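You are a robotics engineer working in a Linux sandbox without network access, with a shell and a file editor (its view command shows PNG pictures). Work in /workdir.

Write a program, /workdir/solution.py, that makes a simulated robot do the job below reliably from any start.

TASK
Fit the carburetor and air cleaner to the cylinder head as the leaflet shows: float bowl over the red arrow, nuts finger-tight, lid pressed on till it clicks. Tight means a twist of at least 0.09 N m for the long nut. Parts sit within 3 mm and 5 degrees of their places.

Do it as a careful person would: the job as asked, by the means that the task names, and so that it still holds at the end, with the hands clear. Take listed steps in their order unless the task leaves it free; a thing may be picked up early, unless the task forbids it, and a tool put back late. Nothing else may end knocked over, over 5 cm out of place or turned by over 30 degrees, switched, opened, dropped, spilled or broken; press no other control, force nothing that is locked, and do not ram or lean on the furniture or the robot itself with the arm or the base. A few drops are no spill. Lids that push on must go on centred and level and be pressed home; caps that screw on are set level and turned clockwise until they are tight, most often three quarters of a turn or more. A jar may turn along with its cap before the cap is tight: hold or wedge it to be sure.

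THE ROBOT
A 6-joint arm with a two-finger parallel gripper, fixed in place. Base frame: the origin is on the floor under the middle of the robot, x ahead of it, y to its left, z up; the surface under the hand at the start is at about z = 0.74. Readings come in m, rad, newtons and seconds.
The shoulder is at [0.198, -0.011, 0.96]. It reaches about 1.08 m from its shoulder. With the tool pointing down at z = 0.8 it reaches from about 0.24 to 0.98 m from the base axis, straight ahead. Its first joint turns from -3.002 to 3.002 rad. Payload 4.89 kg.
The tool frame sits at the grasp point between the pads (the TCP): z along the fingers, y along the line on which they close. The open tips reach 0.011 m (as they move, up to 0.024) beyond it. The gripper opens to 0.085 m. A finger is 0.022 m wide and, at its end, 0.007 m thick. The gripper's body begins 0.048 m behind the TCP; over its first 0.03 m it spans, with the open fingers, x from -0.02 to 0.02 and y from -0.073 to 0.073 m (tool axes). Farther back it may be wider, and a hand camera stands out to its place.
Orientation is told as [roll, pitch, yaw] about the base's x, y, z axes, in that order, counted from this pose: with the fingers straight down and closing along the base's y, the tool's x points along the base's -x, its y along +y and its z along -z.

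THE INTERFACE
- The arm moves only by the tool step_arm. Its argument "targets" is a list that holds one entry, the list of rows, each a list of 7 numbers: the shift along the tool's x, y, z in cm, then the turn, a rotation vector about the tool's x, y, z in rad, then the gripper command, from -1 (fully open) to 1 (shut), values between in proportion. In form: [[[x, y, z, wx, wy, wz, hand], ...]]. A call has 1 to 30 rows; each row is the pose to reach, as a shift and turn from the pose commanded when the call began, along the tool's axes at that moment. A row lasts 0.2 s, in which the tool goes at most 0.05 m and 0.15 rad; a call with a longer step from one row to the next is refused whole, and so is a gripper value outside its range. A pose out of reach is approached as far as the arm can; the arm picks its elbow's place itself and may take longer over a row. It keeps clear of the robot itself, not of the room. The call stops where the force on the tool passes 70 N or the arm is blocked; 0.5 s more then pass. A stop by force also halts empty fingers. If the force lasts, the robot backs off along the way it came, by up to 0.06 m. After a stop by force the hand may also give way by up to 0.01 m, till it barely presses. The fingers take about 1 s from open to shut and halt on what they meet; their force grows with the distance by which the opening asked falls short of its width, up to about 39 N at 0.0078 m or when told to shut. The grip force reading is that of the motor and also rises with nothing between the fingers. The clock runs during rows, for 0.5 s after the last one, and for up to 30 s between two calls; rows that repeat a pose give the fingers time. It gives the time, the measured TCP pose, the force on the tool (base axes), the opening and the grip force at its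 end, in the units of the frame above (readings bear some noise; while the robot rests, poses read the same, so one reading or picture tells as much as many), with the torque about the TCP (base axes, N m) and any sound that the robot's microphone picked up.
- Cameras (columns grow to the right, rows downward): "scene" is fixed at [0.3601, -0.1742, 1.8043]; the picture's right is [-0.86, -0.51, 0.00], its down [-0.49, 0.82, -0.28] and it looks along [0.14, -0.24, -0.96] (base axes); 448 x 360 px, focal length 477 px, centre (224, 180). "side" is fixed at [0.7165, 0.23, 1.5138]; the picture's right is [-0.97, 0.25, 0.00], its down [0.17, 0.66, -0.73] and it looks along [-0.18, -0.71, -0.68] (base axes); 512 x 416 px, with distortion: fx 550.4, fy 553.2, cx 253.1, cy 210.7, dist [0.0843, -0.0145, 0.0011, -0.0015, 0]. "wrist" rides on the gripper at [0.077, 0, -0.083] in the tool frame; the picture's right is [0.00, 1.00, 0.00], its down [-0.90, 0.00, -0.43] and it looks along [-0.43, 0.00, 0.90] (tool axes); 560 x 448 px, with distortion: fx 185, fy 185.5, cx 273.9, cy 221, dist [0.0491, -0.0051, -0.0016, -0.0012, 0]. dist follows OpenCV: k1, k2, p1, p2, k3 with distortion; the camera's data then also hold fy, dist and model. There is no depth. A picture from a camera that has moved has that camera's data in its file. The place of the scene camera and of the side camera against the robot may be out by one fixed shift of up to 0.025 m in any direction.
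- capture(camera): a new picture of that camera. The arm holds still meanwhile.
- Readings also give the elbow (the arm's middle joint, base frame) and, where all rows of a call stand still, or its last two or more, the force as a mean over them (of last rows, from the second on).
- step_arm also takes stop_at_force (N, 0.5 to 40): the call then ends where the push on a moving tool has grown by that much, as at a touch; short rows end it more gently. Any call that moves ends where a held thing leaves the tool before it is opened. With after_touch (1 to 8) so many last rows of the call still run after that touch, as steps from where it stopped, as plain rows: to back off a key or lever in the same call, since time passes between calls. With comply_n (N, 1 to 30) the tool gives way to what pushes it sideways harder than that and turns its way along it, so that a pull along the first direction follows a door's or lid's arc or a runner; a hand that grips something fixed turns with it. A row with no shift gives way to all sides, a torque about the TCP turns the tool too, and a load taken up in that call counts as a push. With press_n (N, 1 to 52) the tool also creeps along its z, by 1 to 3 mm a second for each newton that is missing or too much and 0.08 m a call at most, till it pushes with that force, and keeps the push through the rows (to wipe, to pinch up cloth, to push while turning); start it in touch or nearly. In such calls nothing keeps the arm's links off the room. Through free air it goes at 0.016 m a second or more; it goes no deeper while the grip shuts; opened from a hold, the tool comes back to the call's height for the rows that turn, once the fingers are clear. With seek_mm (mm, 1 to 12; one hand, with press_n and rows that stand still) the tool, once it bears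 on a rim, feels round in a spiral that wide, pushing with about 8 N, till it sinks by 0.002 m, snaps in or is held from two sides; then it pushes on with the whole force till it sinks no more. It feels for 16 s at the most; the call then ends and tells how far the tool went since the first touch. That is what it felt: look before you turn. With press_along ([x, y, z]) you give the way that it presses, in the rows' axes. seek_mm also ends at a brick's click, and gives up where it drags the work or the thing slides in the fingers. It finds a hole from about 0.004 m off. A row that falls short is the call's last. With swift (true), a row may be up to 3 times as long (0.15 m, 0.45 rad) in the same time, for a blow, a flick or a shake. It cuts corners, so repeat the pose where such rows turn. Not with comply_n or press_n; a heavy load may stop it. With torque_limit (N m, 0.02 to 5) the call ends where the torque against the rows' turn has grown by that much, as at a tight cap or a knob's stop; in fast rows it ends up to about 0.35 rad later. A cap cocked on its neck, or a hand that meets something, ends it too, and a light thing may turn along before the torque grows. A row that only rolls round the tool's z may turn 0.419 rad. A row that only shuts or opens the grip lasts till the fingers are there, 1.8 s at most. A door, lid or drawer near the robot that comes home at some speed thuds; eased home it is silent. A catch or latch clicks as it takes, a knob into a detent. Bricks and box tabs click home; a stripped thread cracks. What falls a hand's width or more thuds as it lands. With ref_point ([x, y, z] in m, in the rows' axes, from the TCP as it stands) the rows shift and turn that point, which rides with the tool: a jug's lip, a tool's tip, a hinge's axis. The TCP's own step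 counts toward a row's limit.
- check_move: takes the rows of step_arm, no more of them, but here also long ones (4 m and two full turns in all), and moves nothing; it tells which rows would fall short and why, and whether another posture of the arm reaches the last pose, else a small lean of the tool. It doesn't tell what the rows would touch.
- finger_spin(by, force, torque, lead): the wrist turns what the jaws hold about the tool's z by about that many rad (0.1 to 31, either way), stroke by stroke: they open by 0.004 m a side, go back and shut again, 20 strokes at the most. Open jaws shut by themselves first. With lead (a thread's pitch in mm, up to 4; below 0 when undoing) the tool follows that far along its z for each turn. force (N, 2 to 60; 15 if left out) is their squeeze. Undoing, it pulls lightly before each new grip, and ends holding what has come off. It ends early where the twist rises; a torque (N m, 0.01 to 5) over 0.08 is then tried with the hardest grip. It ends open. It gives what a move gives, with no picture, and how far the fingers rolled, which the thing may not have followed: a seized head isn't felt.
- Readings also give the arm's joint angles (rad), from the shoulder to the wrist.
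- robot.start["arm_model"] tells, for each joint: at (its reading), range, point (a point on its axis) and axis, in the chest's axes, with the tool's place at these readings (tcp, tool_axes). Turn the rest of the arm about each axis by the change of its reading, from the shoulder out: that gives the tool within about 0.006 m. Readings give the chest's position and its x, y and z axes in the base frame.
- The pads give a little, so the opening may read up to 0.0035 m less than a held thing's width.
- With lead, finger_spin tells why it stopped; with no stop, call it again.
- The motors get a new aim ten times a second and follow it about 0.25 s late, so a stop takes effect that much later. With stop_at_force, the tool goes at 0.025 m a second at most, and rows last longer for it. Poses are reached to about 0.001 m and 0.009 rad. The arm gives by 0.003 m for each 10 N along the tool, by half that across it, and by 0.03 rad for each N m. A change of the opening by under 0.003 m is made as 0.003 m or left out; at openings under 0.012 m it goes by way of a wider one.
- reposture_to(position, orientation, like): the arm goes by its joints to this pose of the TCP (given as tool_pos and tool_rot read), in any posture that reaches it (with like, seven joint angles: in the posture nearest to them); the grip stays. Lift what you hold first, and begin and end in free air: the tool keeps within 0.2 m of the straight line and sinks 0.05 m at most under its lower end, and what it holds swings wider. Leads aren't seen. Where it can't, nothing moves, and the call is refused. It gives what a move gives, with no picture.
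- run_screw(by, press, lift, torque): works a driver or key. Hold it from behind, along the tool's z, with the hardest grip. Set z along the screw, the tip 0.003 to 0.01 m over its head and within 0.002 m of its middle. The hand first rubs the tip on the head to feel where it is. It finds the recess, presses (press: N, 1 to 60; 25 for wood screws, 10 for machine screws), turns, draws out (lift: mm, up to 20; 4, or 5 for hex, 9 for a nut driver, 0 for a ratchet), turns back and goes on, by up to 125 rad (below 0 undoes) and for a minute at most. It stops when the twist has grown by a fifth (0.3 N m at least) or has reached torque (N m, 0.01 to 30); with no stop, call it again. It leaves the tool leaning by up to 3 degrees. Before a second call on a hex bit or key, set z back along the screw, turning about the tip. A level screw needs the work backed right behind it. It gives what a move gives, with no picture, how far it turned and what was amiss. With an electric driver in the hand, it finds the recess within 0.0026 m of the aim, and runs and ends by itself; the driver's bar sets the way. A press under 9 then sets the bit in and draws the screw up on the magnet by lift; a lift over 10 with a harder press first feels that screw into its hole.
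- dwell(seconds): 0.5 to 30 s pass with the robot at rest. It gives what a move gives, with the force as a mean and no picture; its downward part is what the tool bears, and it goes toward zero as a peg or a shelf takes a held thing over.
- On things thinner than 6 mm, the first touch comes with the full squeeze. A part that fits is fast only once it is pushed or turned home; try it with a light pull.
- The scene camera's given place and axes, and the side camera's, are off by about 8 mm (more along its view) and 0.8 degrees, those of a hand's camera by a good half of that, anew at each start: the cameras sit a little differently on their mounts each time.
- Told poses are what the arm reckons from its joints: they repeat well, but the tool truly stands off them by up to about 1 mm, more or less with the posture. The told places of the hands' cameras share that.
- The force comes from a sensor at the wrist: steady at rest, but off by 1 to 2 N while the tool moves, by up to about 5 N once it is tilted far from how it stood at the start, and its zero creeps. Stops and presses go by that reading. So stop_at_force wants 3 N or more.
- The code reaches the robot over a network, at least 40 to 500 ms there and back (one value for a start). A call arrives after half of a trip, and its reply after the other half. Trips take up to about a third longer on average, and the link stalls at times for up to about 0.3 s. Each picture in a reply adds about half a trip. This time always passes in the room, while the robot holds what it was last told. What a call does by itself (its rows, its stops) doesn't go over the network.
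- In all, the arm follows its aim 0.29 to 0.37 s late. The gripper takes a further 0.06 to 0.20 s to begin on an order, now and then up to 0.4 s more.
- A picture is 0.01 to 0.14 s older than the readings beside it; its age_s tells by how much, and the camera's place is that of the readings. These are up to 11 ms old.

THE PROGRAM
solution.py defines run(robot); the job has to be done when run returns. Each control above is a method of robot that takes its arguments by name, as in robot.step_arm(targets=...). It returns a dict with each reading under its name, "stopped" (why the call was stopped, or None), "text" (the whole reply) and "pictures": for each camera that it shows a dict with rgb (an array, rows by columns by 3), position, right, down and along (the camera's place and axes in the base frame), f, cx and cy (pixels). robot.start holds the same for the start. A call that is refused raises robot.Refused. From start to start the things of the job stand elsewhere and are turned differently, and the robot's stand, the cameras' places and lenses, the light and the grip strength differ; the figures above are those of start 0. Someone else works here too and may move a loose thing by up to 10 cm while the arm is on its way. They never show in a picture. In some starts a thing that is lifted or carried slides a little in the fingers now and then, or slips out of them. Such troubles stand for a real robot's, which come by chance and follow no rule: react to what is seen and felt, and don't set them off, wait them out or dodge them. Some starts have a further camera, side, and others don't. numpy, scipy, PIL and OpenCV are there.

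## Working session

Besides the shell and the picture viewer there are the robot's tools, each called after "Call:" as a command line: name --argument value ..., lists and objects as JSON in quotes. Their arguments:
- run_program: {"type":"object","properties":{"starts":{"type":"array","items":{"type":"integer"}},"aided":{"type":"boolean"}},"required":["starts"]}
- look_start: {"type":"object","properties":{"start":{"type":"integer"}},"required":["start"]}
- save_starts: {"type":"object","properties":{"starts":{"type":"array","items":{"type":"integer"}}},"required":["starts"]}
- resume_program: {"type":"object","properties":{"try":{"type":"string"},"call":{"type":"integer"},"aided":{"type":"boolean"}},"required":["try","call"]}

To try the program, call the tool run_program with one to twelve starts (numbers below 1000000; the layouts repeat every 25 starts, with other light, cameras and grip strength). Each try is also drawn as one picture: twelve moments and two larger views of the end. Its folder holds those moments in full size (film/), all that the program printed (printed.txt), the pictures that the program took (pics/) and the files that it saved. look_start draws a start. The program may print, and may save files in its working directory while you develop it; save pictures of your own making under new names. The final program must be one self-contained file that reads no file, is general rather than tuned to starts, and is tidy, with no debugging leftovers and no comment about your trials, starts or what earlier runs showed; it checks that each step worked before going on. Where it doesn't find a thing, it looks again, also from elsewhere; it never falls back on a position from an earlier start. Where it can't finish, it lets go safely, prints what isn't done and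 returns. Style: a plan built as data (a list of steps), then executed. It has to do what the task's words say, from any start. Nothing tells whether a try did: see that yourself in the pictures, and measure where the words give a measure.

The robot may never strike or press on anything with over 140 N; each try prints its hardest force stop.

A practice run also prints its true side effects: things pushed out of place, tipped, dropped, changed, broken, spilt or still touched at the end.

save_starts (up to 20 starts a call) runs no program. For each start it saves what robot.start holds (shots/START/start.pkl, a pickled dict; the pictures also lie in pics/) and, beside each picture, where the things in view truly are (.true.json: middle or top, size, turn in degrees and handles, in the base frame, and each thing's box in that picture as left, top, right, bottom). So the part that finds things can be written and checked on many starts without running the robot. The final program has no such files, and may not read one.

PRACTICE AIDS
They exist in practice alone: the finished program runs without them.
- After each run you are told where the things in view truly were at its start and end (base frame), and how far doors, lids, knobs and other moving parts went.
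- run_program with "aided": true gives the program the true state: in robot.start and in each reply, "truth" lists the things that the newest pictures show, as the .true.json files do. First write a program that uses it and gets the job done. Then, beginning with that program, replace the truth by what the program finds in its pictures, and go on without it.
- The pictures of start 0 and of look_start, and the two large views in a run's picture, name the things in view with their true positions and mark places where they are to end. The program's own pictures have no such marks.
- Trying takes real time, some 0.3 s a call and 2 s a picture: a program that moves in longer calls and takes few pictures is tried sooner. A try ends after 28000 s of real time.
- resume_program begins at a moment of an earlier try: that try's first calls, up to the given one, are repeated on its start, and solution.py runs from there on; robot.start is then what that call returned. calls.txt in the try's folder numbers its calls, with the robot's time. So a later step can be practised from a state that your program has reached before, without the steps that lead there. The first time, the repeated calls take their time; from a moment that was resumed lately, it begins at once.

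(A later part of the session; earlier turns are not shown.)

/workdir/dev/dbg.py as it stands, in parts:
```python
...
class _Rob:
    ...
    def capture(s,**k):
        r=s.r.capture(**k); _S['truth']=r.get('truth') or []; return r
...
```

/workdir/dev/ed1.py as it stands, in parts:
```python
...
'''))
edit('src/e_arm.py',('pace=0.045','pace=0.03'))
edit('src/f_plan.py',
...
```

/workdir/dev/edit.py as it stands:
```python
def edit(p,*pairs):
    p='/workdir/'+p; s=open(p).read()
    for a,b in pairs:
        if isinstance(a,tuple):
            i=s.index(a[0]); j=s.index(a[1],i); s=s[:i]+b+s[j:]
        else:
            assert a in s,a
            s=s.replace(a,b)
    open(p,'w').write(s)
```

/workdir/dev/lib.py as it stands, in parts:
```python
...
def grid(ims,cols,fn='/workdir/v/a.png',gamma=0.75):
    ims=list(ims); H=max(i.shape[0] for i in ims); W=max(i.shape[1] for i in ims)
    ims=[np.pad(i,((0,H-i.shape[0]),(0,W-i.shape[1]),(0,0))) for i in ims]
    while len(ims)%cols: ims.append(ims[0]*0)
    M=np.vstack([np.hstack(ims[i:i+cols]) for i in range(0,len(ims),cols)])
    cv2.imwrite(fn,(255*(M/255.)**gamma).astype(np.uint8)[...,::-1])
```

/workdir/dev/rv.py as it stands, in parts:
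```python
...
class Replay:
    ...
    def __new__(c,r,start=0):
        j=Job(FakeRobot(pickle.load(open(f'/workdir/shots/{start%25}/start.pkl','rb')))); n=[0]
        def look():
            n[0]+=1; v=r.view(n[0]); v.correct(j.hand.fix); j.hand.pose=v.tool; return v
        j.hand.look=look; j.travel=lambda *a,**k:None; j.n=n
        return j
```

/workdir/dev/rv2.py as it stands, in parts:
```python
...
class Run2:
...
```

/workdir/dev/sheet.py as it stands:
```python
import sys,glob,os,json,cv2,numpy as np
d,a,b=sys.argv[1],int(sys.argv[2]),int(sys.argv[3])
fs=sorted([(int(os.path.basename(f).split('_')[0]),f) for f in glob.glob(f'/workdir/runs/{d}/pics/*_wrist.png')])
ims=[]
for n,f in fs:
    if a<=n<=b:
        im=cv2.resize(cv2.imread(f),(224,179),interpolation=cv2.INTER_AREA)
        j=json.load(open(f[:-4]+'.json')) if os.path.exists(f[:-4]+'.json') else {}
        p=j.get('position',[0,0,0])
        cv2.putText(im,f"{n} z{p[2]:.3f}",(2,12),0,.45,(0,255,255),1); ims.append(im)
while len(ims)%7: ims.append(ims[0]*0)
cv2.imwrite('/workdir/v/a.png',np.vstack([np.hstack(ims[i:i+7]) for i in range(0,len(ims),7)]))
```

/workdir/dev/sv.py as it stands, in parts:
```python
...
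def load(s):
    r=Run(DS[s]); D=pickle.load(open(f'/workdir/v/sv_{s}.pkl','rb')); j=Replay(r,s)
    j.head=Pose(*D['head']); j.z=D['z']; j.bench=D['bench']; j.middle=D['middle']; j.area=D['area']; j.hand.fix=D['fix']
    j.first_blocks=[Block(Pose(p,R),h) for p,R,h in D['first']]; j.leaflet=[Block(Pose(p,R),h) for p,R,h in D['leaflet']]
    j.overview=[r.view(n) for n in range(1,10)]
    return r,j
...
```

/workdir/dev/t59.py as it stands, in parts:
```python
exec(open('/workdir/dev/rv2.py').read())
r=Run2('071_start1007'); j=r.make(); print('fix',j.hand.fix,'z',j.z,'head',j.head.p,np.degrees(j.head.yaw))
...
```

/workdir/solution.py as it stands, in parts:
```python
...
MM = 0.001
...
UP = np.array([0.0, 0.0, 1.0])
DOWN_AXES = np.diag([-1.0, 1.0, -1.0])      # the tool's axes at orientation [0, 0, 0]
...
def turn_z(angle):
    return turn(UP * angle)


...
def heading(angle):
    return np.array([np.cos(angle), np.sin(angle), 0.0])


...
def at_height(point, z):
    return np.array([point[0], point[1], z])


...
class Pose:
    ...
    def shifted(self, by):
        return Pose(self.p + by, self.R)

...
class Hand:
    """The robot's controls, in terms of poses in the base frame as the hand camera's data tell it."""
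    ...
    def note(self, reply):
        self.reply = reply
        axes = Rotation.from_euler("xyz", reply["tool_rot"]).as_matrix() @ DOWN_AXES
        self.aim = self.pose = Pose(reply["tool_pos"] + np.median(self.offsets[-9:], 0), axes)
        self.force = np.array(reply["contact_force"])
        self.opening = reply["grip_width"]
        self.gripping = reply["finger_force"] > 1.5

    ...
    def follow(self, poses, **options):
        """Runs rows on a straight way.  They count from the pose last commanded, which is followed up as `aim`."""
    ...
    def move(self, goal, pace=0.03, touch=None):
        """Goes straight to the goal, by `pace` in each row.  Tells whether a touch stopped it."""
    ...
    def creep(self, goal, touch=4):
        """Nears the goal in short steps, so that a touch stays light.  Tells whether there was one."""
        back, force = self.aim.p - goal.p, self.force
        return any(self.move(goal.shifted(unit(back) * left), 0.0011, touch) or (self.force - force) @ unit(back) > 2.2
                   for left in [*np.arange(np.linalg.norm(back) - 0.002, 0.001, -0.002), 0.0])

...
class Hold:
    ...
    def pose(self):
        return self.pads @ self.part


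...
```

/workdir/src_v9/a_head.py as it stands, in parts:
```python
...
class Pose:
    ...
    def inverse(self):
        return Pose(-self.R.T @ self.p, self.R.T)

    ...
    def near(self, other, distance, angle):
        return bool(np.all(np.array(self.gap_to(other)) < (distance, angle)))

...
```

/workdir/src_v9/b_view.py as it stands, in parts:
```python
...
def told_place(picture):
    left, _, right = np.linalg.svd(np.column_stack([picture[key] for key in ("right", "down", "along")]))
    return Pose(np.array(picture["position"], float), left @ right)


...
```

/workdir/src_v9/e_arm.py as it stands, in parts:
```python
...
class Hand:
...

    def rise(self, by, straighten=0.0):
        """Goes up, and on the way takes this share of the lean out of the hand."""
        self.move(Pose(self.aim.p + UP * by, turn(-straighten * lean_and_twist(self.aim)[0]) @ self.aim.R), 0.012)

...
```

View /workdir/v/a.png

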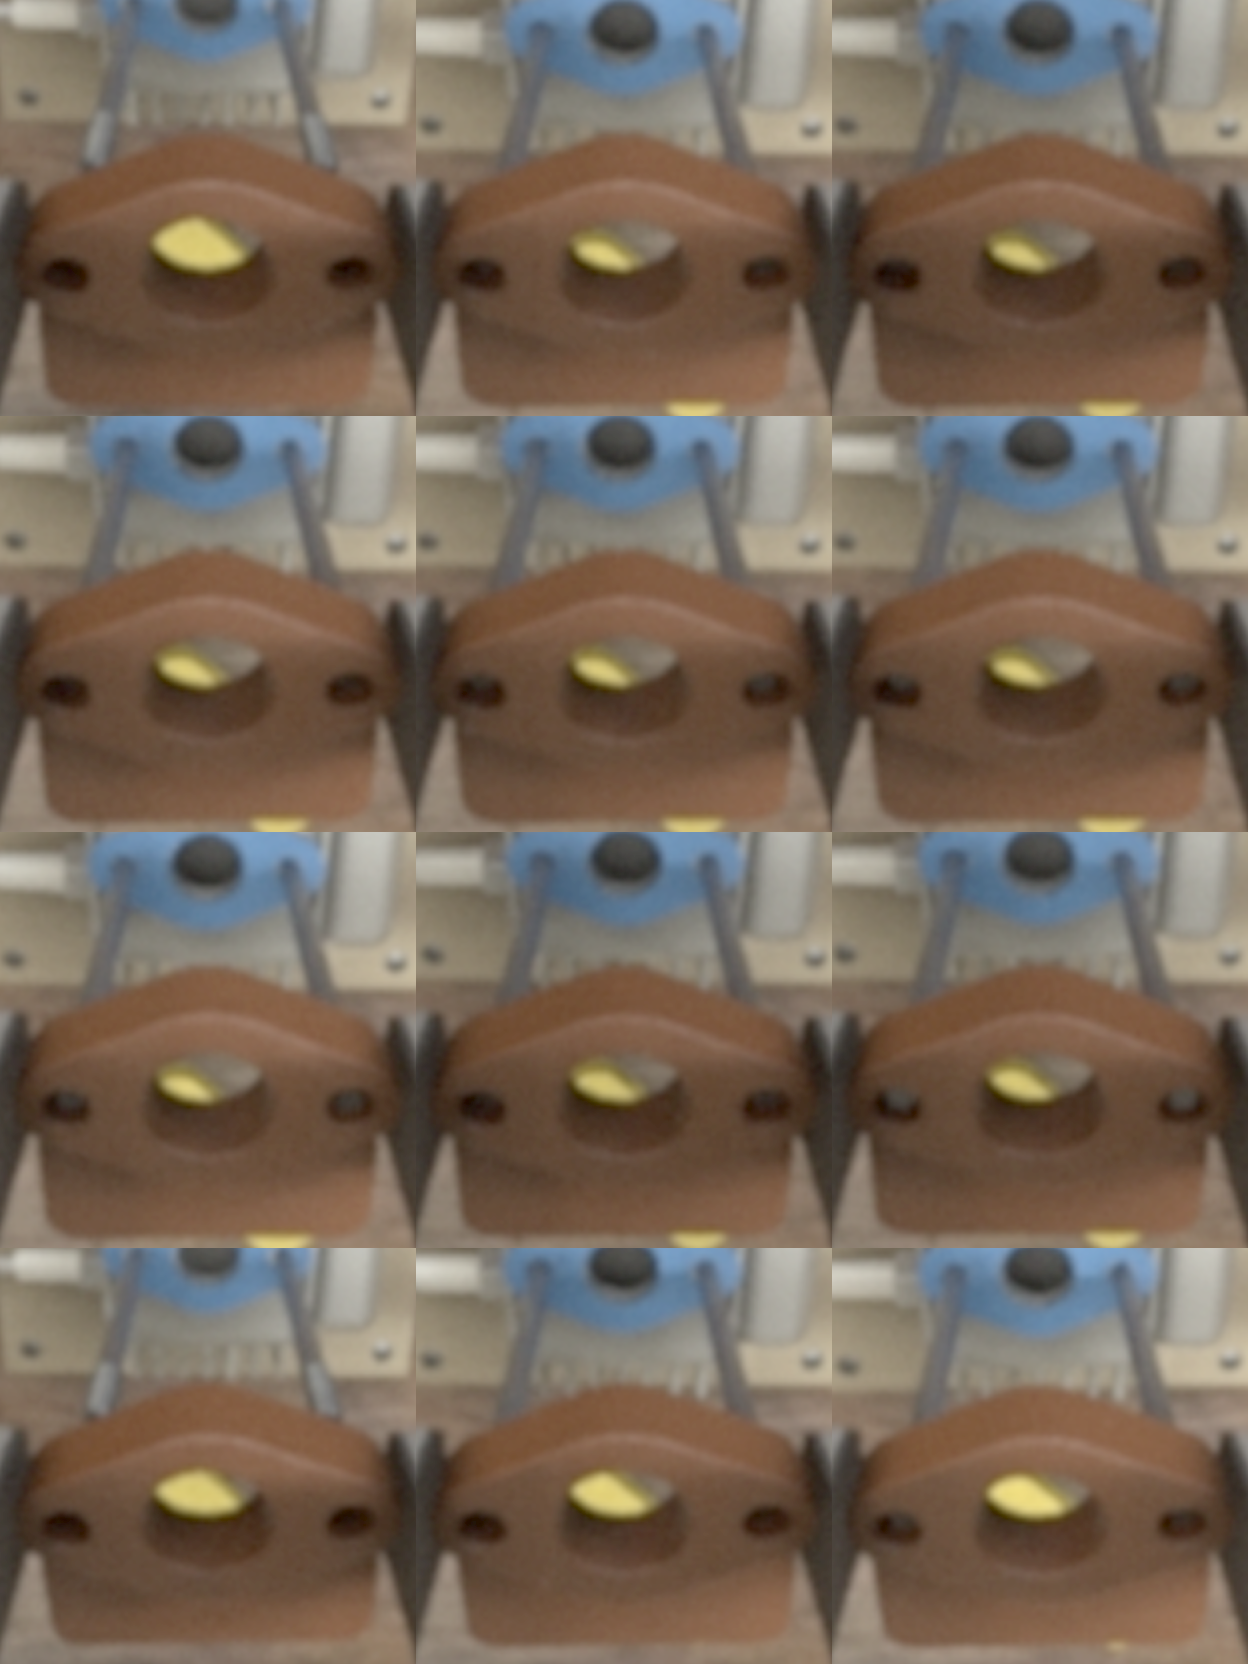

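```bash
cd /workdir && grep -n capture runs/071_start1007/calls.txt | awk '{print $1}' | cut -d: -f1 | sed -n 44,56p | tr '\n' ' '; cat > dev/probe1.py <<'EOF'

def run(robot):
    hand = Hand.__new__(Hand); hand.robot = robot; hand.fix = np.zeros(6); hand.asked = 0.0548; hand.carrying = True; hand.offsets = [np.zeros(3)]
    hand.note(robot.start)
    H = turn_z(np.radians(-135)); p0 = hand.pose
    def show(tag):
        t = Pose(H.T @ (hand.pose.p - p0.p), H.T @ hand.pose.R)
        print(tag, (t.p * 1000).round(2), (H.T @ (hand.aim.p - p0.p) * 1000).round(2), np.degrees(Rotation.from_matrix(t.R @ DOWN_AXES).as_euler('xyz')).round(2),
              'F', (H.T @ hand.force).round(1), 'T', (H.T @ hand.reply['ft_torque']).round(3), hand.reply['stopped'] and 'STOP')
    show('start')
    for z in range(1, 13):
        hand.follow([p0.shifted(-UP * z * MM)] * 3); show(f'z{z}')
        if abs(hand.force[2]) > 14: break
    hand.follow([p0] * 3); show('back')
    for d in (X, Y):
        for s in (0.5, 1, 1.5, 2, 0, -0.5, -1, -1.5, -2, 0):
            hand.follow([p0.shifted(H @ d * s * MM)] * 3); show(f'{d}{s}')
EOF
cat src/[a-z]_*.py dev/probe1.py > solution.py
```

```text
242 245 250 254 256 261 264 266 270 286 294 302 310 
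```

Call:
resume_program --try "071_start1007" --call 278

```text
start 1007: the program ran to its end; ended at 584 s after 33 calls; force stops 0; side effects: ca insulator is still touched; picture: runs/072_start1007/film.png
truly, at the start (base frame, m): port gasket middle [0.805, -0.19, 0.755], turned -159.0 degrees; insulator block middle [1.043, -0.268, 0.747], turned 126.0 degrees; carburetor gasket middle [0.829, -0.251, 0.755], turned -159.0 degrees; carburetor middle [0.964, -0.406, 0.766], turned 44.0 degrees; spacer plate middle [0.852, -0.311, 0.756], turned -159.0 degrees; air cleaner base middle [0.527, -0.613, 0.746], turned 167.0 degrees; pleated filter middle [0.381, -0.722, 0.754], turned 94.0 degrees; foam pad middle [0.809, -0.509, 0.744], turned -1.0 degrees; long nut middle [0.486, -0.709, 0.747], turned 151.0 degrees; long nut middle [0.502, -0.889, 0.747], turned 92.0 degrees; air cleaner lid middle [0.464, -0.386, 0.761], turned 111.0 degrees
truly, at the end (base frame, m): port gasket middle [0.682, -0.4, 0.805], turned -135.0 degrees; insulator block middle [0.69, -0.409, 0.895], turned -135.0 degrees; carburetor gasket middle [0.829, -0.251, 0.755], turned -159.0 degrees; carburetor middle [0.964, -0.406, 0.766], turned 44.0 degrees; spacer plate middle [0.852, -0.311, 0.756], turned -159.0 degrees; air cleaner base middle [0.527, -0.613, 0.746], turned 167.0 degrees; pleated filter middle [0.381, -0.722, 0.754], turned 94.0 degrees; foam pad middle [0.809, -0.509, 0.744], turned -1.0 degrees; long nut middle [0.486, -0.709, 0.747], turned 151.0 degrees; long nut middle [0.502, -0.889, 0.747], turned 92.0 degrees; air cleaner lid middle [0.464, -0.386, 0.761], turned 111.0 degrees; gasket stand middle [0.829, -0.25, 0.747],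 turned -159.0 degrees; carburetor leaflet middle [0.869, -0.705, 0.873], turned -135.0 degrees
17 90.19] F [-2.7 -0.3 -1.9] T [0.078 0.078 0.   ] None
[1. 0. 0.]0.5 [-0.35  0.07 -0.8 ] [ 0.29  0.02 -0.2 ] [ 0.4  -0.17 90.19] F [-2.9 -0.6 -1.7] T [0.113 0.071 0.01 ] None
[1. 0. 0.]1 [-0.35  0.21 -0.8 ] [ 0.66  0.05 -0.2 ] [ 0.17 -0.23 89.79] F [-5.4 -0.6 -2. ] T [0.092 0.078 0.   ] None
[1. 0. 0.]1.5 [-0.21  0.07 -0.7 ] [ 1.07  0.02 -0.18] [ 0.4  -0.29 89.91] F [-8.5  0.6 -1.7] T [0.12  0.106 0.03 ] None
[1. 0. 0.]2 [-0.21 -0.07 -0.6 ] [ 1.45 -0.02 -0.15] [ 0.46 -0.23 89.91] F [-10.7   0.1  -1.9] T [0.12  0.177 0.02 ] None
[1. 0. 0.]0 [-0.28  0.   -0.6 ] [-0.07  0.   -0.15] [ 0.17 -0.17 89.79] F [-5.4 -1.  -1.8] T [0.099 0.099 0.   ] None
[1. 0. 0.]-0.5 [-0.28  0.   -0.5 ] [-0.45  0.   -0.13] [ 0.17 -0.17 89.79] F [-5.4 -1.  -1.8] T [ 0.106  0.106 -0.01 ] None
[1. 0. 0.]-1 [-0.42  0.   -0.5 ] [-0.86  0.   -0.13] [ 6.000e-02 -1.700e-01  8.979e+01] F [-2.9 -0.5 -1.9] T [0.12  0.064 0.   ] None
[1. 0. 0.]-1.5 [-0.42  0.   -0.4 ] [-1.23  0.   -0.1 ] [ 6.000e-02 -1.700e-01  8.979e+01] F [-2.8 -0.4 -1.9] T [0.113 0.071 0.02 ] None
[1. 0. 0.]-2 [-0.49 -0.21  1.4 ] [-1.62 -0.05  0.35] [ 0.   -0.29 89.79] F [-0.2 -0.6 -1.3] T [0.099 0.057 0.   ] None
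[1. 0. 0.]0 [-0.35  0.07  1.1 ] [-0.09  0.02  0.28] [ 0.17 -0.29 89.79] F [-4.8 -1.6  0. ] T [ 0.092  0.106 -0.03 ] None
[0. 1. 0.]0.5 [-0.35  0.07  1.  ] [-0.09  0.39  0.25] [ 0.17 -0.29 89.79] F [-4.6 -1.5 -0.2] T [ 0.085  0.141 -0.02 ] None
[0. 1. 0.]1 [-0.21  0.07  0.7 ] [-0.05  0.77  0.17] [ 0.17 -0.17 89.68] F [-5.1 -2.3  0.8] T [ 0.042  0.085 -0.04 ] None
[0. 1. 0.]1.5 [-0.28  0.14  0.3 ] [-0.07  1.16  0.08] [ 0.11 -0.11 89.62] F [-4.2 -5.1  1.3] T [ 0.028  0.071 -0.1  ] None
[0. 1. 0.]2 [-0.21  0.64  0.2 ] [-0.05  1.66  0.05] [ 0.23  0.11 89.68] F [-5.4 -7.3 -0.1] T [-0.064  0.12  -0.09 ] None
[0. 1. 0.]0 [-0.21  0.49  0.2 ] [-0.05  0.12  0.05] [ 0.23 -0.23 89.74] F [-4.7 -1.8 -0.6] T [ 0.014  0.127 -0.06 ] None
[0. 1. 0.]-0.5 [-0.21  0.35  0.2 ] [-0.05 -0.29  0.05] [ 0.17 -0.4  89.79] F [-5.8  0.6 -1. ] T [0.078 0.134 0.01 ] None
[0. 1. 0.]-1 [-0.14  0.28  0.2 ] [-0.04 -0.68  0.05] [ 0.17 -0.29 89.79] F [-5.6  0.5 -1.2] T [0.078 0.134 0.   ] None
[0. 1. 0.]-1.5 [-0.14 -0.42  0.3 ] [-0.04 -1.23  0.07] [ 0.29 -0.4  89.91] F [-6.4  1.2 -1.1] T [0.113 0.156 0.   ] None
[0. 1. 0.]-2 [-0.14 -0.57  0.3 ] [-0.04 -1.64  0.07] [ 0.29 -0.57 89.74] F [-6.5  2.4  0.5] T [ 0.17   0.156 -0.07 ] None
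[0. 1. 0.]0 [-0.21 -0.49  0.2 ] [-0.05 -0.12  0.05] [ 0.17 -0.4  89.79] F [-5.6 -0.1  0.8] T [ 0.127  0.141 -0.04 ] None
```

```bash
cd /workdir && cp v/solution_071.py solution.py
```

```text
(no output)
```

```bash
cd /workdir && head -16 runs/072_start1007/printed.txt; sed -n 268,288p runs/071_start1007/calls.txt | tr '\n' ';'; cmp solution.py v/solution_071.py
```

```text
start [0. 0. 0.] [0. 0. 0.] [ 0.17 -0.23 90.19] F [-0.5 -0.9 -0.5] T [ 0.148 -0.035  0.02 ] None
z1 [-0.28 -0.14 -0.9 ] [-0.07 -0.04 -0.98] [ 0.17 -0.23 90.19] F [-0.6 -1.3 -0.2] T [ 0.233 -0.092  0.03 ] None
z2 [-0.28 -0.14 -0.9 ] [-0.07 -0.04 -1.72] [ 0.17 -0.23 90.19] F [-0.3 -1.6 -0.2] T [ 0.247 -0.049  0.03 ] None
z3 [-0.35 -0.21 -3.  ] [-0.09 -0.05 -3.  ] [ 0.17 -0.23 90.19] F [ 0.1 -1.1 -0.9] T [0.184 0.042 0.01 ] None
z4 [-0.28  0.   -4.2 ] [-0.07  0.   -4.05] [ 0.17 -0.23 90.19] F [-0.1 -0.8 -0.3] T [0.134 0.021 0.03 ] None
z5 [-0.28  0.   -4.2 ] [-0.07  0.   -4.8 ] [ 0.17 -0.23 90.19] F [-0.2 -0.8 -0.4] T [ 0.12  -0.007  0.03 ] None
z6 [-0.35  0.07 -6.2 ] [-0.09  0.02 -6.05] [ 0.17 -0.23 90.19] F [-0.  -0.6 -0.8] T [0.113 0.014 0.02 ] None
z7 [-0.28  0.14 -6.9 ] [-0.07  0.04 -6.98] [ 0.29 -0.23 90.19] F [-2.8 -1.3 -0.2] T [ 0.042 -0.014 -0.01 ] None
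z8 [-0.07  0.07 -7.6 ] [-0.02  0.02 -7.9 ] [ 0.29 -0.23 90.19] F [-3.3 -1.6  0.1] T [ 0.078 -0.035 -0.01 ] None
z9 [-0.21  0.07 -8.4 ] [-0.05  0.02 -8.85] [ 0.29 -0.23 90.19] F [-3.3 -1.2  0. ] T [ 0.042 -0.057  0.   ] None
z10 [-0.42  0.14 -9.6 ] [-0.11  0.04 -9.9 ] [ 0.29 -0.23 90.19] F [-3.1 -1.3 -0.1] T [ 0.085 -0.042  0.   ] None
z11 [ -0.21   0.21 -10.6 ] [ -0.05   0.05 -10.9 ] [ 0.29 -0.23 90.19] F [-3.  -1.3 -0.1] T [ 0.113 -0.028  0.   ] None
z12 [ -0.14   0.14 -12.2 ] [ -0.04   0.04 -12.05] [ 0.29 -0.23 90.19] F [-3.  -1.1  0.1] T [0.12  0.007 0.03 ] None
back [-0.35  0.07 -0.9 ] [-0.09  0.02 -0.23] [ 0.4  -0.17 90.19] F [-2.7 -0.3 -1.9] T [0.078 0.078 0.   ] None
[1. 0. 0.]0.5 [-0.35  0.07 -0.8 ] [ 0.29  0.02 -0.2 ] [ 0.4  -0.17 90.19] F [-2.9 -0.6 -1.7] T [0.113 0.071 0.01 ] None
[1. 0. 0.]1 [-0.35  0.21 -0.8 ] [ 0.66  0.05 -0.2 ] [ 0.17 -0.23 89.79] F [-5.4 -0.6 -2. ] T [0.092 0.078 0.   ] None
268 522.3 s step_arm;269 524.2 s step_arm;270 524.4 s capture;271 526.5 s step_arm;272 528.0 s step_arm;273 529.2 s step_arm;274 530.5 s step_arm;275 531.8 s step_arm;276 533.0 s step_arm;277 534.3 s step_arm;278 535.7 s step_arm;279 537.4 s step_arm;280 539.2 s step_arm;281 540.5 s step_arm;282 541.8 s step_arm;283 543.0 s step_arm;284 544.5 s step_arm;285 546.4 s step_arm;286 546.6 s capture;287 548.4 s step_arm;288 549.7 s step_arm;
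```

```bash
cd /workdir && cat > dev/probe1.py <<'EOF'

def run(robot):
    hand = Hand.__new__(Hand); hand.robot = robot; hand.fix = np.zeros(6); hand.asked = 0.0548; hand.carrying = True; hand.offsets = [np.zeros(3)]
    hand.note(robot.dwell(seconds=0.5))
    H = turn_z(np.radians(-135)); p0 = hand.pose
    def show(tag):
        t = Pose(H.T @ (hand.pose.p - p0.p), H.T @ hand.pose.R)
        print(tag, (t.p * 1000).round(1), np.degrees(Rotation.from_matrix(t.R @ DOWN_AXES).as_euler('xyz')).round(1),
              'F', (H.T @ hand.force).round(1), 'T', (H.T @ hand.reply['ft_torque']).round(2))
    show('start')
    for x in (0, -1.5, -2.5):
        for z in (0, 2, 4, 5, 6, 7, 8, 9, 10, 12):
            hand.follow([p0.shifted(-UP * z * MM + H @ X * x * MM)] * 3); show(f'x{x} z{z}')
            if abs(hand.force[2]) > 9: break
        else:
            break
EOF
cat src/[a-z]_*.py dev/probe1.py > solution.py
```

```text
(no output)
```

Call:
resume_program --try "071_start1007" --call 286

```text
start 1007: the program ran to its end; ended at 563 s after 11 calls; force stops 0; side effects: ca insulator is still touched; picture: runs/073_start1007/film.png
truly, at the start (base frame, m): port gasket middle [0.805, -0.19, 0.755], turned -159.0 degrees; insulator block middle [1.043, -0.268, 0.747], turned 126.0 degrees; carburetor gasket middle [0.829, -0.251, 0.755], turned -159.0 degrees; carburetor middle [0.964, -0.406, 0.766], turned 44.0 degrees; spacer plate middle [0.852, -0.311, 0.756], turned -159.0 degrees; air cleaner base middle [0.527, -0.613, 0.746], turned 167.0 degrees; pleated filter middle [0.381, -0.722, 0.754], turned 94.0 degrees; foam pad middle [0.809, -0.509, 0.744], turned -1.0 degrees; long nut middle [0.486, -0.709, 0.747], turned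 151.0 degrees; long nut middle [0.502, -0.889, 0.747], turned 92.0 degrees; air cleaner lid middle [0.464, -0.386, 0.761], turned 111.0 degrees
truly, at the end (base frame, m): port gasket middle [0.682, -0.4, 0.805], turned -135.0 degrees; insulator block middle [0.691, -0.409, 0.88], turned -134.0 degrees; carburetor gasket middle [0.829, -0.251, 0.755], turned -159.0 degrees; carburetor middle [0.964, -0.406, 0.766], turned 44.0 degrees; spacer plate middle [0.852, -0.311, 0.756], turned -159.0 degrees; air cleaner base middle [0.527, -0.613, 0.746], turned 167.0 degrees; pleated filter middle [0.381, -0.722, 0.754], turned 94.0 degrees; foam pad middle [0.809, -0.509, 0.744], turned -1.0 degrees; long nut middle [0.486, -0.709, 0.747], turned 151.0 degrees; long nut middle [0.502, -0.889, 0.747], turned 92.0 degrees; air cleaner lid middle [0.464, -0.386, 0.761], turned 111.0 degrees; gasket stand middle [0.829, -0.25, 0.747], turned -159.0 degrees; carburetor leaflet middle [0.869, -0.705, 0.873], turned -135.0 degrees
start [0. 0. 0.] [ 0.  -0.3 90.2] F [-0.  -0.1 -1.1] T [ 0.05 -0.01 -0.01]
x0 z0 [0. 0. 0.] [ 0.  -0.3 90.2] F [ 0.1 -0.1 -1.2] T [ 0.06  0.01 -0.01]
x0 z2 [-0.1 -0.2 -1.9] [ 0.  -0.3 90.2] F [-0.3 -0.3 -1.1] T [ 0.07 -0.04  0.01]
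x0 z4 [ 0.   0.  -4.1] [ 0.  -0.3 90.2] F [-0.6 -0.4 -1.1] T [ 0.05 -0.09  0.  ]
x0 z5 [ 0.3 -0.  -5.3] [ 0.  -0.3 90.2] F [-0.2 -0.5 -1.1] T [ 0.07 -0.03 -0.01]
x0 z6 [ 0.1 -0.1 -6.3] [ 0.  -0.3 90.2] F [-0.1 -0.5 -1.1] T [ 0.08 -0.    0.02]
x0 z7 [ 0.1 -0.1 -6.3] [ 0.  -0.3 90.2] F [ 0.1 -0.5 -1.1] T [0.08 0.03 0.01]
x0 z8 [-0.2 -0.2 -7.6] [ 0.  -0.3 90.2] F [-0.  -0.8  0.8] T [ 0.16 -0.02  0.  ]
x0 z9 [-0.3 -0.3 -7.7] [-0.1 -0.3 90.2] F [ 0.1 -0.7  2.1] T [ 0.13 -0.    0.  ]
x0 z10 [-0.3 -0.3 -7.8] [-0.2 -0.4 90.2] F [-0.1 -1.6  5.7] T [ 0.13 -0.07 -0.01]
x0 z12 [-0.1  0.4 -8.9] [-0.2 -0.4 90.2] F [-0.7 -1.7  7.4] T [ 0.11 -0.15 -0.02]
```

```bash
cd /workdir && cp v/solution_071.py solution.py
```

```text
(no output)
```

```bash
cd /workdir && cat > dev/probe1.py <<'EOF'

def run(robot):
    hand = Hand.__new__(Hand); hand.robot = robot; hand.fix = np.zeros(6); hand.asked = 0.0548; hand.carrying = True; hand.offsets = [np.zeros(3)]
    hand.note(robot.dwell(seconds=0.5))
    H = turn_z(np.radians(-135)); p0 = hand.pose
    def show(tag):
        t = Pose(H.T @ (hand.pose.p - p0.p), H.T @ hand.pose.R)
        print(tag, (t.p * 1000).round(1), 'F', (H.T @ hand.force).round(1), hand.reply['stopped'] and 'S' or '')
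    for k in range(6):
        hand.move(p0, 0.005)
        hand.move(p0.shifted(-UP*.003), 0.002)
        t = hand.creep(p0.shifted(-UP * .012)); show(f'{k} touched {t}')
        if t:
            c = Pose(at_height(p0.p, hand.pose.p[2] - .002), p0.R); z0 = hand.pose.p[2]
            for rad in (1.2, 1.8, 2.4):
                hand.follow([c.shifted(heading(a) * rad * MM) for a in np.linspace(0, 4 * np.pi, 24)] + [c] * 3); show(f' r{rad}')
                t = hand.creep(p0.shifted(-UP * .012)); show(f'  then {t}')
                if not t: break
EOF
cat src/[a-z]_*.py dev/probe1.py > solution.py
```

```text
(no output)
```

Call:
resume_program --try "071_start1007" --call 286

```text
start 1007: the program ran to its end; ended at 662 s after 50 calls; force stops 0; side effects: ca insulator is still touched; picture: runs/074_start1007/film.png
truly, at the start (base frame, m): port gasket middle [0.805, -0.19, 0.755], turned -159.0 degrees; insulator block middle [1.043, -0.268, 0.747], turned 126.0 degrees; carburetor gasket middle [0.829, -0.251, 0.755], turned -159.0 degrees; carburetor middle [0.964, -0.406, 0.766], turned 44.0 degrees; spacer plate middle [0.852, -0.311, 0.756], turned -159.0 degrees; air cleaner base middle [0.527, -0.613, 0.746], turned 167.0 degrees; pleated filter middle [0.381, -0.722, 0.754], turned 94.0 degrees; foam pad middle [0.809, -0.509, 0.744], turned -1.0 degrees; long nut middle [0.486, -0.709, 0.747], turned 151.0 degrees; long nut middle [0.502, -0.889, 0.747], turned 92.0 degrees; air cleaner lid middle [0.464, -0.386, 0.761], turned 111.0 degrees
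truly, at the end (base frame, m): port gasket middle [0.682, -0.4, 0.805], turned -135.0 degrees; insulator block middle [0.691, -0.409, 0.878], turned -135.0 degrees; carburetor gasket middle [0.829, -0.251, 0.755], turned -159.0 degrees; carburetor middle [0.964, -0.406, 0.766], turned 44.0 degrees; spacer plate middle [0.852, -0.311, 0.756], turned -159.0 degrees; air cleaner base middle [0.527, -0.613, 0.746], turned 167.0 degrees; pleated filter middle [0.381, -0.722, 0.754], turned 94.0 degrees; foam pad middle [0.809, -0.509, 0.744], turned -1.0 degrees; long nut middle [0.486, -0.709, 0.747], turned 151.0 degrees; long nut middle [0.502, -0.889, 0.747], turned 92.0 degrees; air cleaner lid middle [0.464, -0.386, 0.761], turned 111.0 degrees; gasket stand middle [0.829, -0.25, 0.747], turned -159.0 degrees; carburetor leaflet middle [0.869, -0.705, 0.873], turned -135.0 degrees
0 touched True [-0.2 -0.4 -7.4] F [-0.4 -1.1  2.6] 
 r1.2 [ -0.4   0.3 -10. ] F [-0.3 -0.4 -0.5] 
  then False [ -0.3   0.  -11.8] F [-2.9 -2.6  0.3] 
1 touched True [ 0.2 -0.2 -7.3] F [-1.  -1.8  3.2] 
 r1.2 [-0.3  0.3 -7.6] F [-1.1 -1.8  3.5] 
  then True [-0.2  0.5 -8.3] F [-1.5 -1.9  6.3] 
 r1.8 [ -0.1   0.  -11.5] F [-3.   0.2 -0.8] 
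  then False [ -0.2  -0.1 -12.3] F [-0.1  0.1 -0.9] 
2 touched True [ 0.   0.3 -7.5] F [ 0.1 -0.6 -0.1] S
 r1.2 [-0.2  0.1 -9.3] F [-2.5  0.8 -1.1] 
  then True [ -0.3  -0.3 -11.6] F [-0.6 -0.5  0.1] S
 r1.8 [-0.4  0.1 -9.7] F [-2.5  0.4 -1.3] 
  then False [ -0.1   0.1 -10.6] F [-3.2 -0.6  0.6] 
3 touched True [ 0.1  0.4 -7.7] F [-0.9 -0.1 -0.2] S
 r1.2 [-0.1 -0.1 -9.7] F [-2.5  0.3 -1.2] 
  then False [ -0.4  -0.4 -11.5] F [-3.   0.8 -0.3] 
4 touched True [-0.1 -0.4 -7.7] F [-2.8 -0.8  2.6] 
 r1.2 [ 0.1  0.4 -8.1] F [-3.3  1.6  2.8] 
  then True [ 0.   0.3 -8.2] F [-0.4  0.4 -0.6] S
 r1.8 [ 0.1  0.1 -9.1] F [-2.3  0.6 -0.4] 
  then False [ -0.3  -0.3 -10.5] F [-3.9  0.9  0.9] 
5 touched True [-0.1 -0.1 -8.4] F [-0.3  0.4  0.6] S
 r1.2 [ -0.2  -0.2 -10. ] F [-3.   1.1 -1.1] 
  then False [ -0.1   0.4 -11.4] F [-2.4 -0.1  0.2]
```

```bash
cd /workdir && cp v/solution_071.py solution.py; python3 dev/sheet.py 071_start1004 95 330
```

```text
(no output)
```

View /workdir/v/a.png

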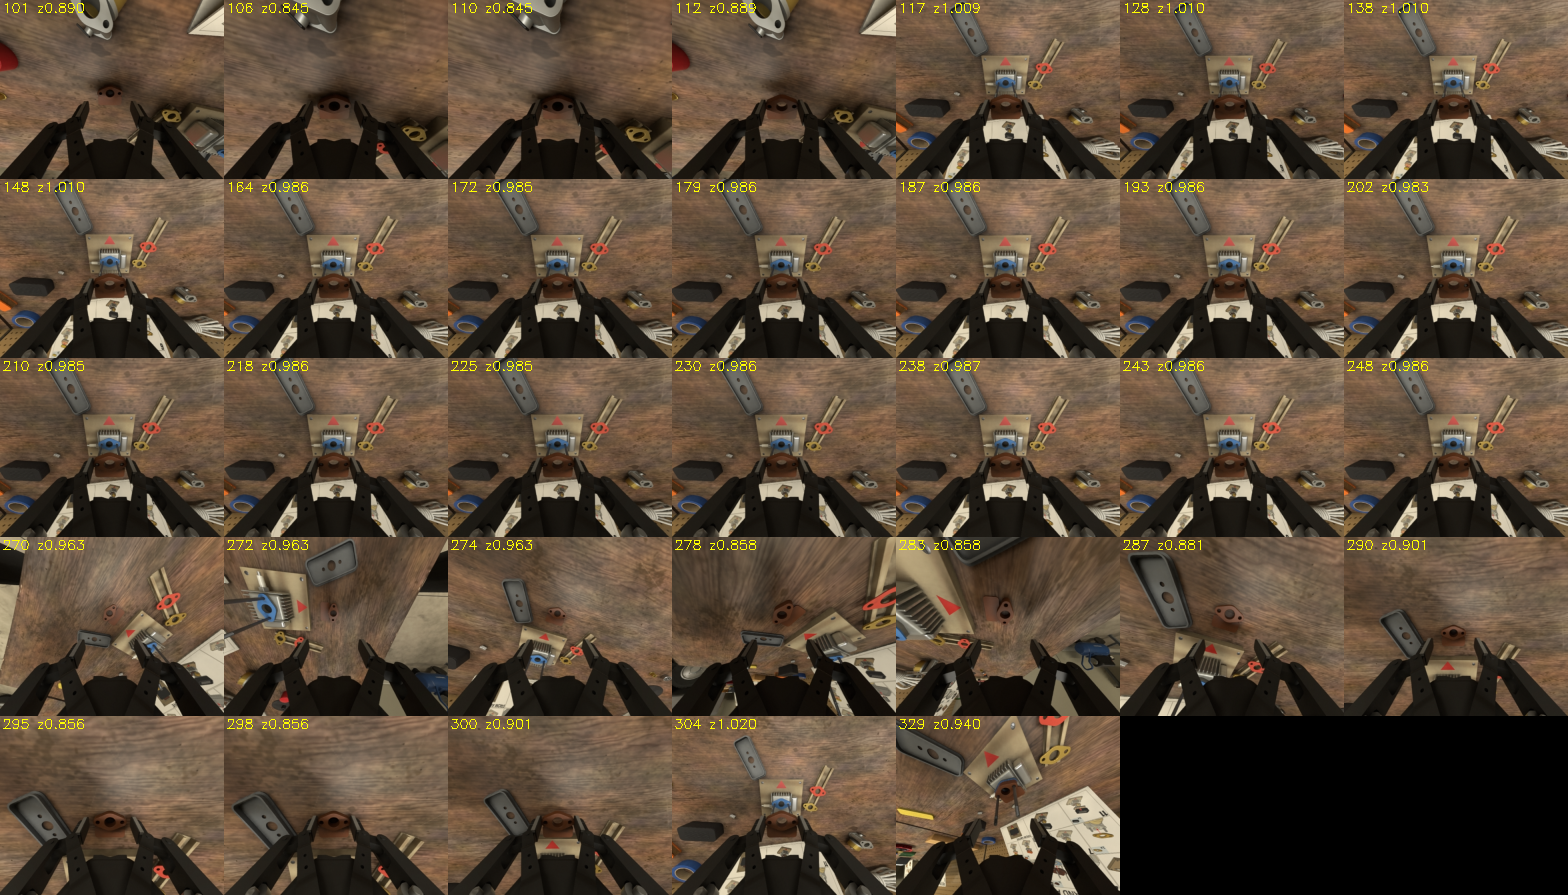

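```bash
cd /workdir && export OMP_NUM_THREADS=1 OPENBLAS_NUM_THREADS=1 && cat > dev/t60.py <<'EOF'
exec(open('/workdir/dev/rv2.py').read())
ims=[]
for d in sorted(sum([glob.glob(f'/workdir/runs/{k}_*') for k in sys.argv[1:]],[])):
    r=Run2(d.split('/')[-1]); T=[told_place(json.load(open(r.files[n][:-4]+'.json')))@MOUNT.inverse() for n in r.ns]
    i=0
    while i<len(T):
        k=i+1
        while k<len(T) and T[k].near(T[k-1],.007,.15) and r.ns[k]-r.ns[k-1]>3: k+=1
        sh=i>0 and np.hypot(*(T[i].p-T[i-1].p)[:2])<.004 and .018<T[i-1].p[2]-T[i].p[2]<.03 and T[i].p[2]>.86
        if (k-i>2 and T[i].p[2]>.86) or sh:
            im=cv2.resize(cv2.imread(r.files[r.ns[k-1]])[170:330,194:354,::-1],(128,128))
            cv2.putText(im,f"{r.start} #{r.ns[i]}",(2,12),0,.42,(0,255,255),1); cv2.putText(im,f"{'STEP' if sh else 'entry'} {k-i-(not sh)}",(2,26),0,.45,(255,255,0) if sh else (0,255,0),1); ims.append(im)
        i=k
print(len(ims)); grid(ims,11,gamma=.7)
EOF
python3 dev/t60.py 065 070 071
```

```text
89
```

View /workdir/v/a.png

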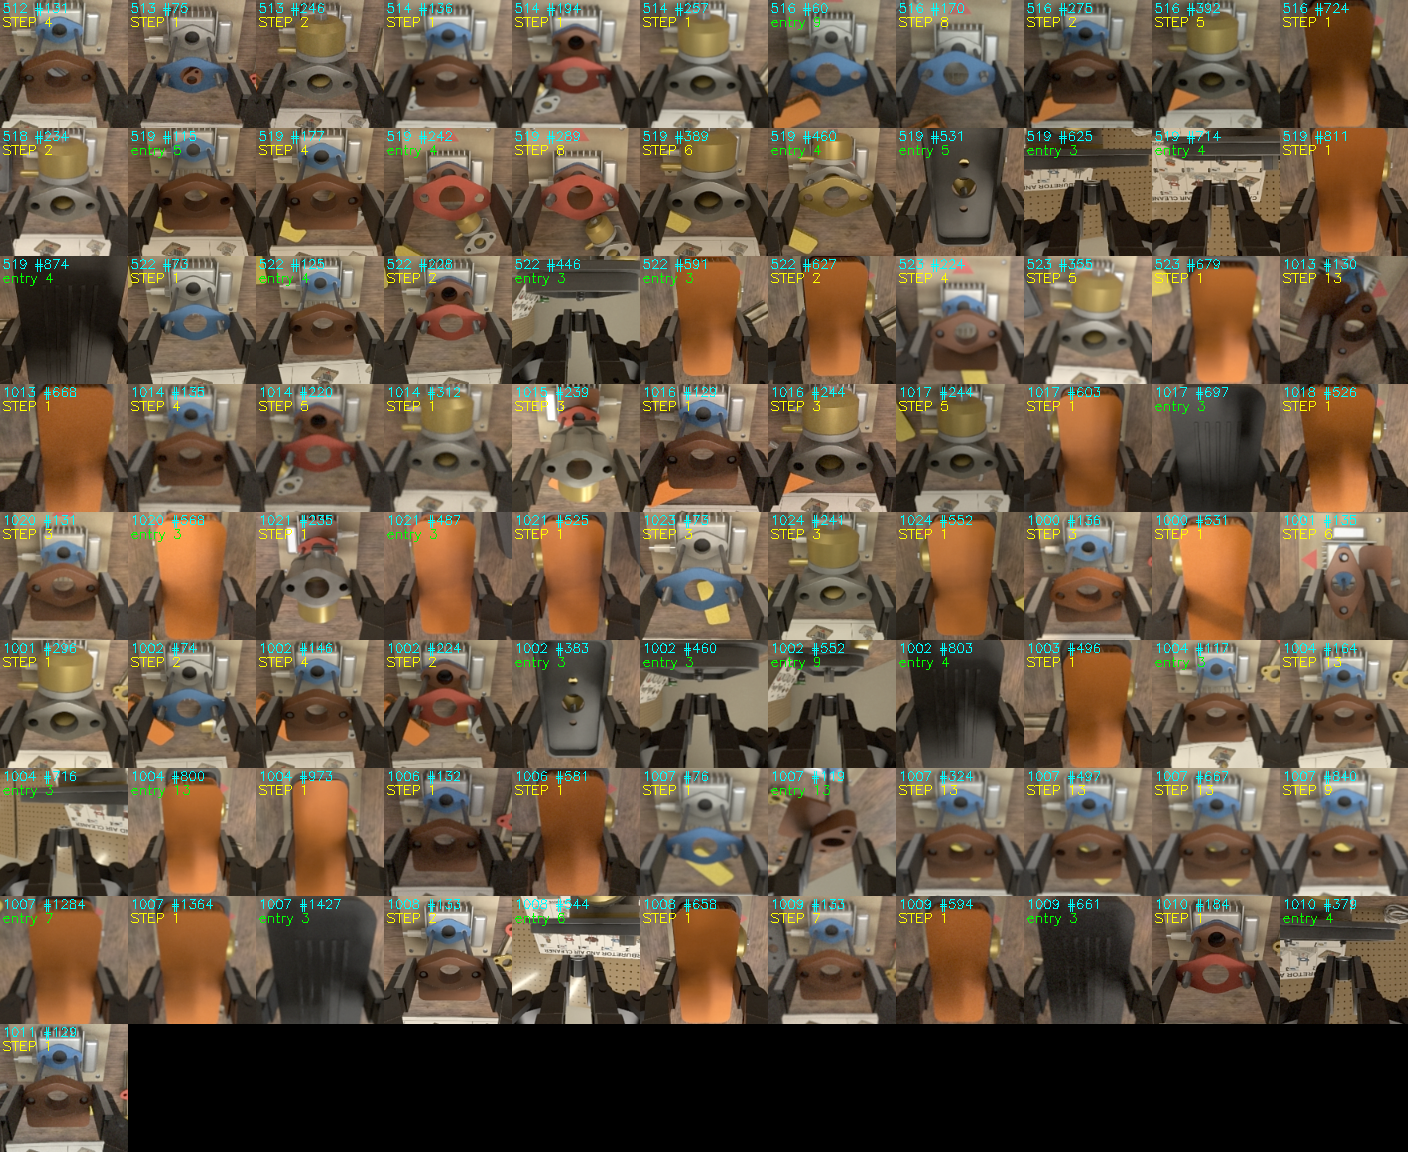

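```bash
cd /workdir && export OMP_NUM_THREADS=1 OPENBLAS_NUM_THREADS=1 && cp -r src src_v10 && python3 - <<'EOF'
exec(open('/workdir/dev/edit.py').read())
edit('src/e_arm.py',('''    def rise(self, by, straighten=0.0):
''','''    def wiggle(self, goal):
        """From a touch, circles ever wider under a light push to get on down to the goal.  Tells whether it did."""
        pushing = Pose(at_height(goal.p, self.pose.p[2] - 0.002), goal.R)
        for radius in (0.0012, 0.0018, 0.0024):
            circles = [pushing.shifted(heading(angle) * radius) for angle in np.linspace(0, 4 * np.pi, 24)]
            self.follow(circles + [pushing] * 3)
            if not self.creep(goal):
                return True
        return False

    def rise(self, by, straighten=0.0):
'''))
import glob,os
for run,n in (('065_start519',289),('065_start516',170),('065_start519',389),('070_start1013',130),('071_start1004',164),('070_start1014',220)):
    ns=sorted(int(os.path.basename(f).split('_')[0]) for f in glob.glob(f'runs/{run}/pics/*_wrist.png'))[1:]
    cs=[int(l.split()[0]) for l in open(f'runs/{run}/calls.txt') if 'capture' in l]
    print(run,n,cs[ns.index(n)],len(cs),len(ns))
EOF
cat > dev/probe1.py <<'EOF'

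def run(robot):
    hand = Hand.__new__(Hand); hand.robot = robot; hand.fix = np.zeros(6); hand.carrying = True; hand.offsets = [np.zeros(3)]
    hand.note(robot.dwell(seconds=0.5))
    hand.asked = 0.0574 if hand.opening > .0592 else 0.0298 if hand.opening < .04 else ASK
    print(hand.opening, hand.reply['finger_force'], hand.asked)
    H = np.eye(3); p0 = hand.pose
    def show(tag):
        print(tag, ((hand.pose.p - p0.p) * 1000).round(1), 'F', hand.force.round(1), hand.reply['stopped'] and 'S' or '', hand.reply['time_s'])
    for k in range(6):
        hand.move(p0, 0.005); robot.capture(camera='wrist')
        t = hand.creep(p0.shifted(-UP * .0115)); show(f'{k} touched {t}')
        if t: show(f'   through {hand.wiggle(p0.shifted(-UP * .0115))}')
    show(f'on down, touched {hand.move(p0.shifted(-UP * .022), 0.002, touch=5)}'); robot.capture(camera='wrist')
EOF
(cat src/[a-z]_*.py dev/probe1.py; echo "ASK=0.0574") > solution.py
```

```text
065_start519 289 255 162 162
065_start516 170 143 159 159
065_start519 389 349 162 162
070_start1013 130 108 166 166
071_start1004 164 138 189 189
070_start1014 220 188 125 125
```

Call:
resume_program --try "065_start516" --call 143

```text
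start 516: the program ran to its end; ended at 374 s after 63 calls; force stops 0; side effects: ca port gasket is still touched; picture: runs/075_start516/film.png
truly, at the start (base frame, m): port gasket middle [0.604, 0.558, 0.755], turned -82.0 degrees; insulator block middle [0.468, 0.536, 0.747], turned -24.0 degrees; carburetor gasket middle [0.669, 0.566, 0.755], turned -82.0 degrees; carburetor middle [0.5, 0.695, 0.766], turned 37.0 degrees; spacer plate middle [0.733, 0.575, 0.756], turned -82.0 degrees; air cleaner base middle [0.52, 0.25, 0.746], turned 131.0 degrees; pleated filter middle [0.746, 0.324, 0.754], turned -60.0 degrees; foam pad middle [0.579, -0.081, 0.744], turned 47.0 degrees; long nut middle [0.549, 0.115, 0.747], turned -48.0 degrees; long nut middle [0.669, 0.278, 0.747], turned 44.0 degrees; air cleaner lid middle [0.729, 0.03, 0.761], turned 4.0 degrees
truly, at the end (base frame, m): port gasket middle [0.565, 0.4, 0.86], turned -89.0 degrees; insulator block middle [0.468, 0.536, 0.747], turned -24.0 degrees; carburetor gasket middle [0.669, 0.566, 0.755], turned -82.0 degrees; carburetor middle [0.5, 0.695, 0.766], turned 37.0 degrees; spacer plate middle [0.733, 0.575, 0.756], turned -82.0 degrees; air cleaner base middle [0.52, 0.25, 0.746], turned 131.0 degrees; pleated filter middle [0.746, 0.324, 0.754], turned -60.0 degrees; foam pad middle [0.579, -0.081, 0.744], turned 47.0 degrees; long nut middle [0.549, 0.115, 0.747], turned -48.0 degrees; long nut middle [0.669, 0.278, 0.747], turned 44.0 degrees; air cleaner lid middle [0.729, 0.03, 0.761], turned 4.0 degrees; gasket stand middle [0.668, 0.566, 0.747], turned -82.0 degrees; carburetor leaflet middle [0.909, 0.32, 0.873], turned -90.0 degrees
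0.0608 17.5 0.0574
0 touched True [ 0.3 -0.1 -3.5] F [-2.4 -3.2  4.2]  256.7
   through True [  0.3   0.1 -10.5] F [ 2.5 -1.2  1.6]  273.3
1 touched True [ 0.2  0.6 -1.3] F [ 2.7 -2.5  1.8]  277.0
   through False [-0.3  0.  -7.4] F [-0.4  0.1  1. ] S 307.6
2 touched True [ 0.   0.  -7.6] F [-0.3 -0.1  2.6]  314.9
   through True [ -0.3  -0.2 -11.6] F [0.2 0.  0.5]  322.5
3 touched True [ 0.1  0.  -7.7] F [0.4 0.2 1.6] S 331.4
   through True [  0.1  -0.3 -11.8] F [0.  0.8 0.8]  339.0
4 touched True [-0.1 -0.1 -7.7] F [-0.4 -0.1  1.1] S 347.8
   through True [  0.1  -0.2 -11.9] F [0.  0.2 1. ]  355.4
5 touched True [-0.1  0.1 -7.9] F [0.4 0.3 1.5] S 364.4
   through True [  0.    0.1 -11.4] F [0.2 0.4 0.9]  371.9
on down, touched False [  0.    0.  -22.1] F [-0.2  0.3  0.8]  373.9
```

Call:
resume_program --try "070_start1013" --call 108

```text
start 1013: the program ran to its end; ended at 353 s after 69 calls; force stops 0; side effects: ca insulator is still touched; picture: runs/076_start1013/film.png
truly, at the start (base frame, m): port gasket middle [0.773, -0.223, 0.755], turned -136.0 degrees; insulator block middle [0.713, -0.376, 0.747], turned 110.0 degrees; carburetor gasket middle [0.818, -0.27, 0.755], turned -136.0 degrees; carburetor middle [0.744, -0.04, 0.766], turned 18.0 degrees; spacer plate middle [0.864, -0.316, 0.756], turned -136.0 degrees; air cleaner base middle [0.523, -0.469, 0.746], turned 88.0 degrees; pleated filter middle [0.638, -0.546, 0.754], turned -103.0 degrees; foam pad middle [0.394, -0.296, 0.744], turned -142.0 degrees; long nut middle [0.431, -0.541, 0.747], turned -161.0 degrees; long nut middle [0.335, -0.426, 0.747], turned 75.0 degrees; air cleaner lid middle [0.501, -0.629, 0.761], turned 125.0 degrees
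truly, at the end (base frame, m): port gasket middle [0.647, -0.294, 0.805], turned -134.0 degrees; insulator block middle [0.656, -0.303, 0.867], turned -135.0 degrees; carburetor gasket middle [0.818, -0.27, 0.755], turned -136.0 degrees; carburetor middle [0.744, -0.04, 0.766], turned 18.0 degrees; spacer plate middle [0.864, -0.316, 0.756], turned -136.0 degrees; air cleaner base middle [0.523, -0.469, 0.746], turned 88.0 degrees; pleated filter middle [0.638, -0.546, 0.754], turned -103.0 degrees; foam pad middle [0.394, -0.296, 0.744], turned -142.0 degrees; long nut middle [0.431, -0.541, 0.747], turned -161.0 degrees; long nut middle [0.335, -0.426, 0.747], turned 75.0 degrees; air cleaner lid middle [0.501, -0.629, 0.761], turned 125.0 degrees; gasket stand middle [0.818, -0.269, 0.747], turned -136.0 degrees; carburetor leaflet middle [0.837, -0.581, 0.873], turned -137.0 degrees
0.0339 17.8 0.0298
0 touched True [ 0.  -0.1 -6.9] F [-0.7  0.7  0.3] S 216.6
   through True [  0.2   0.2 -10.3] F [-0.5  3.3  1.5]  231.8
1 touched True [-0.1  0.  -1.2] F [-0.2  4.1  1.2]  235.3
   through False [-0.1 -0.2 -6.8] F [-0.9  0.9  1. ] S 265.2
2 touched True [-0.1  0.  -6.9] F [0.  0.1 1. ] S 272.2
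   through True [  0.1  -0.1 -10.9] F [-0.9  3.1  1.6]  280.0
3 touched True [-0.2 -0.1 -1.1] F [-0.1  3.5  1.1]  283.4
   through False [-0.2 -0.2 -6.9] F [-0.5  0.3  0.7] S 313.4
4 touched True [-0.3 -0.2 -6.9] F [-1.2 -0.4  2.4]  320.4
   through True [  0.2   0.  -11.6] F [-1.1 -0.1  0.2]  328.0
5 touched True [ 0.  -0.1 -7.1] F [-1.3  0.1  3.9]  335.1
   through True [ 0.2  0.1 -9.9] F [-1.4  2.7  1. ]  350.5
on down, touched False [  0.2   0.1 -21.1] F [-0.9  3.1  1.1]  352.5
```

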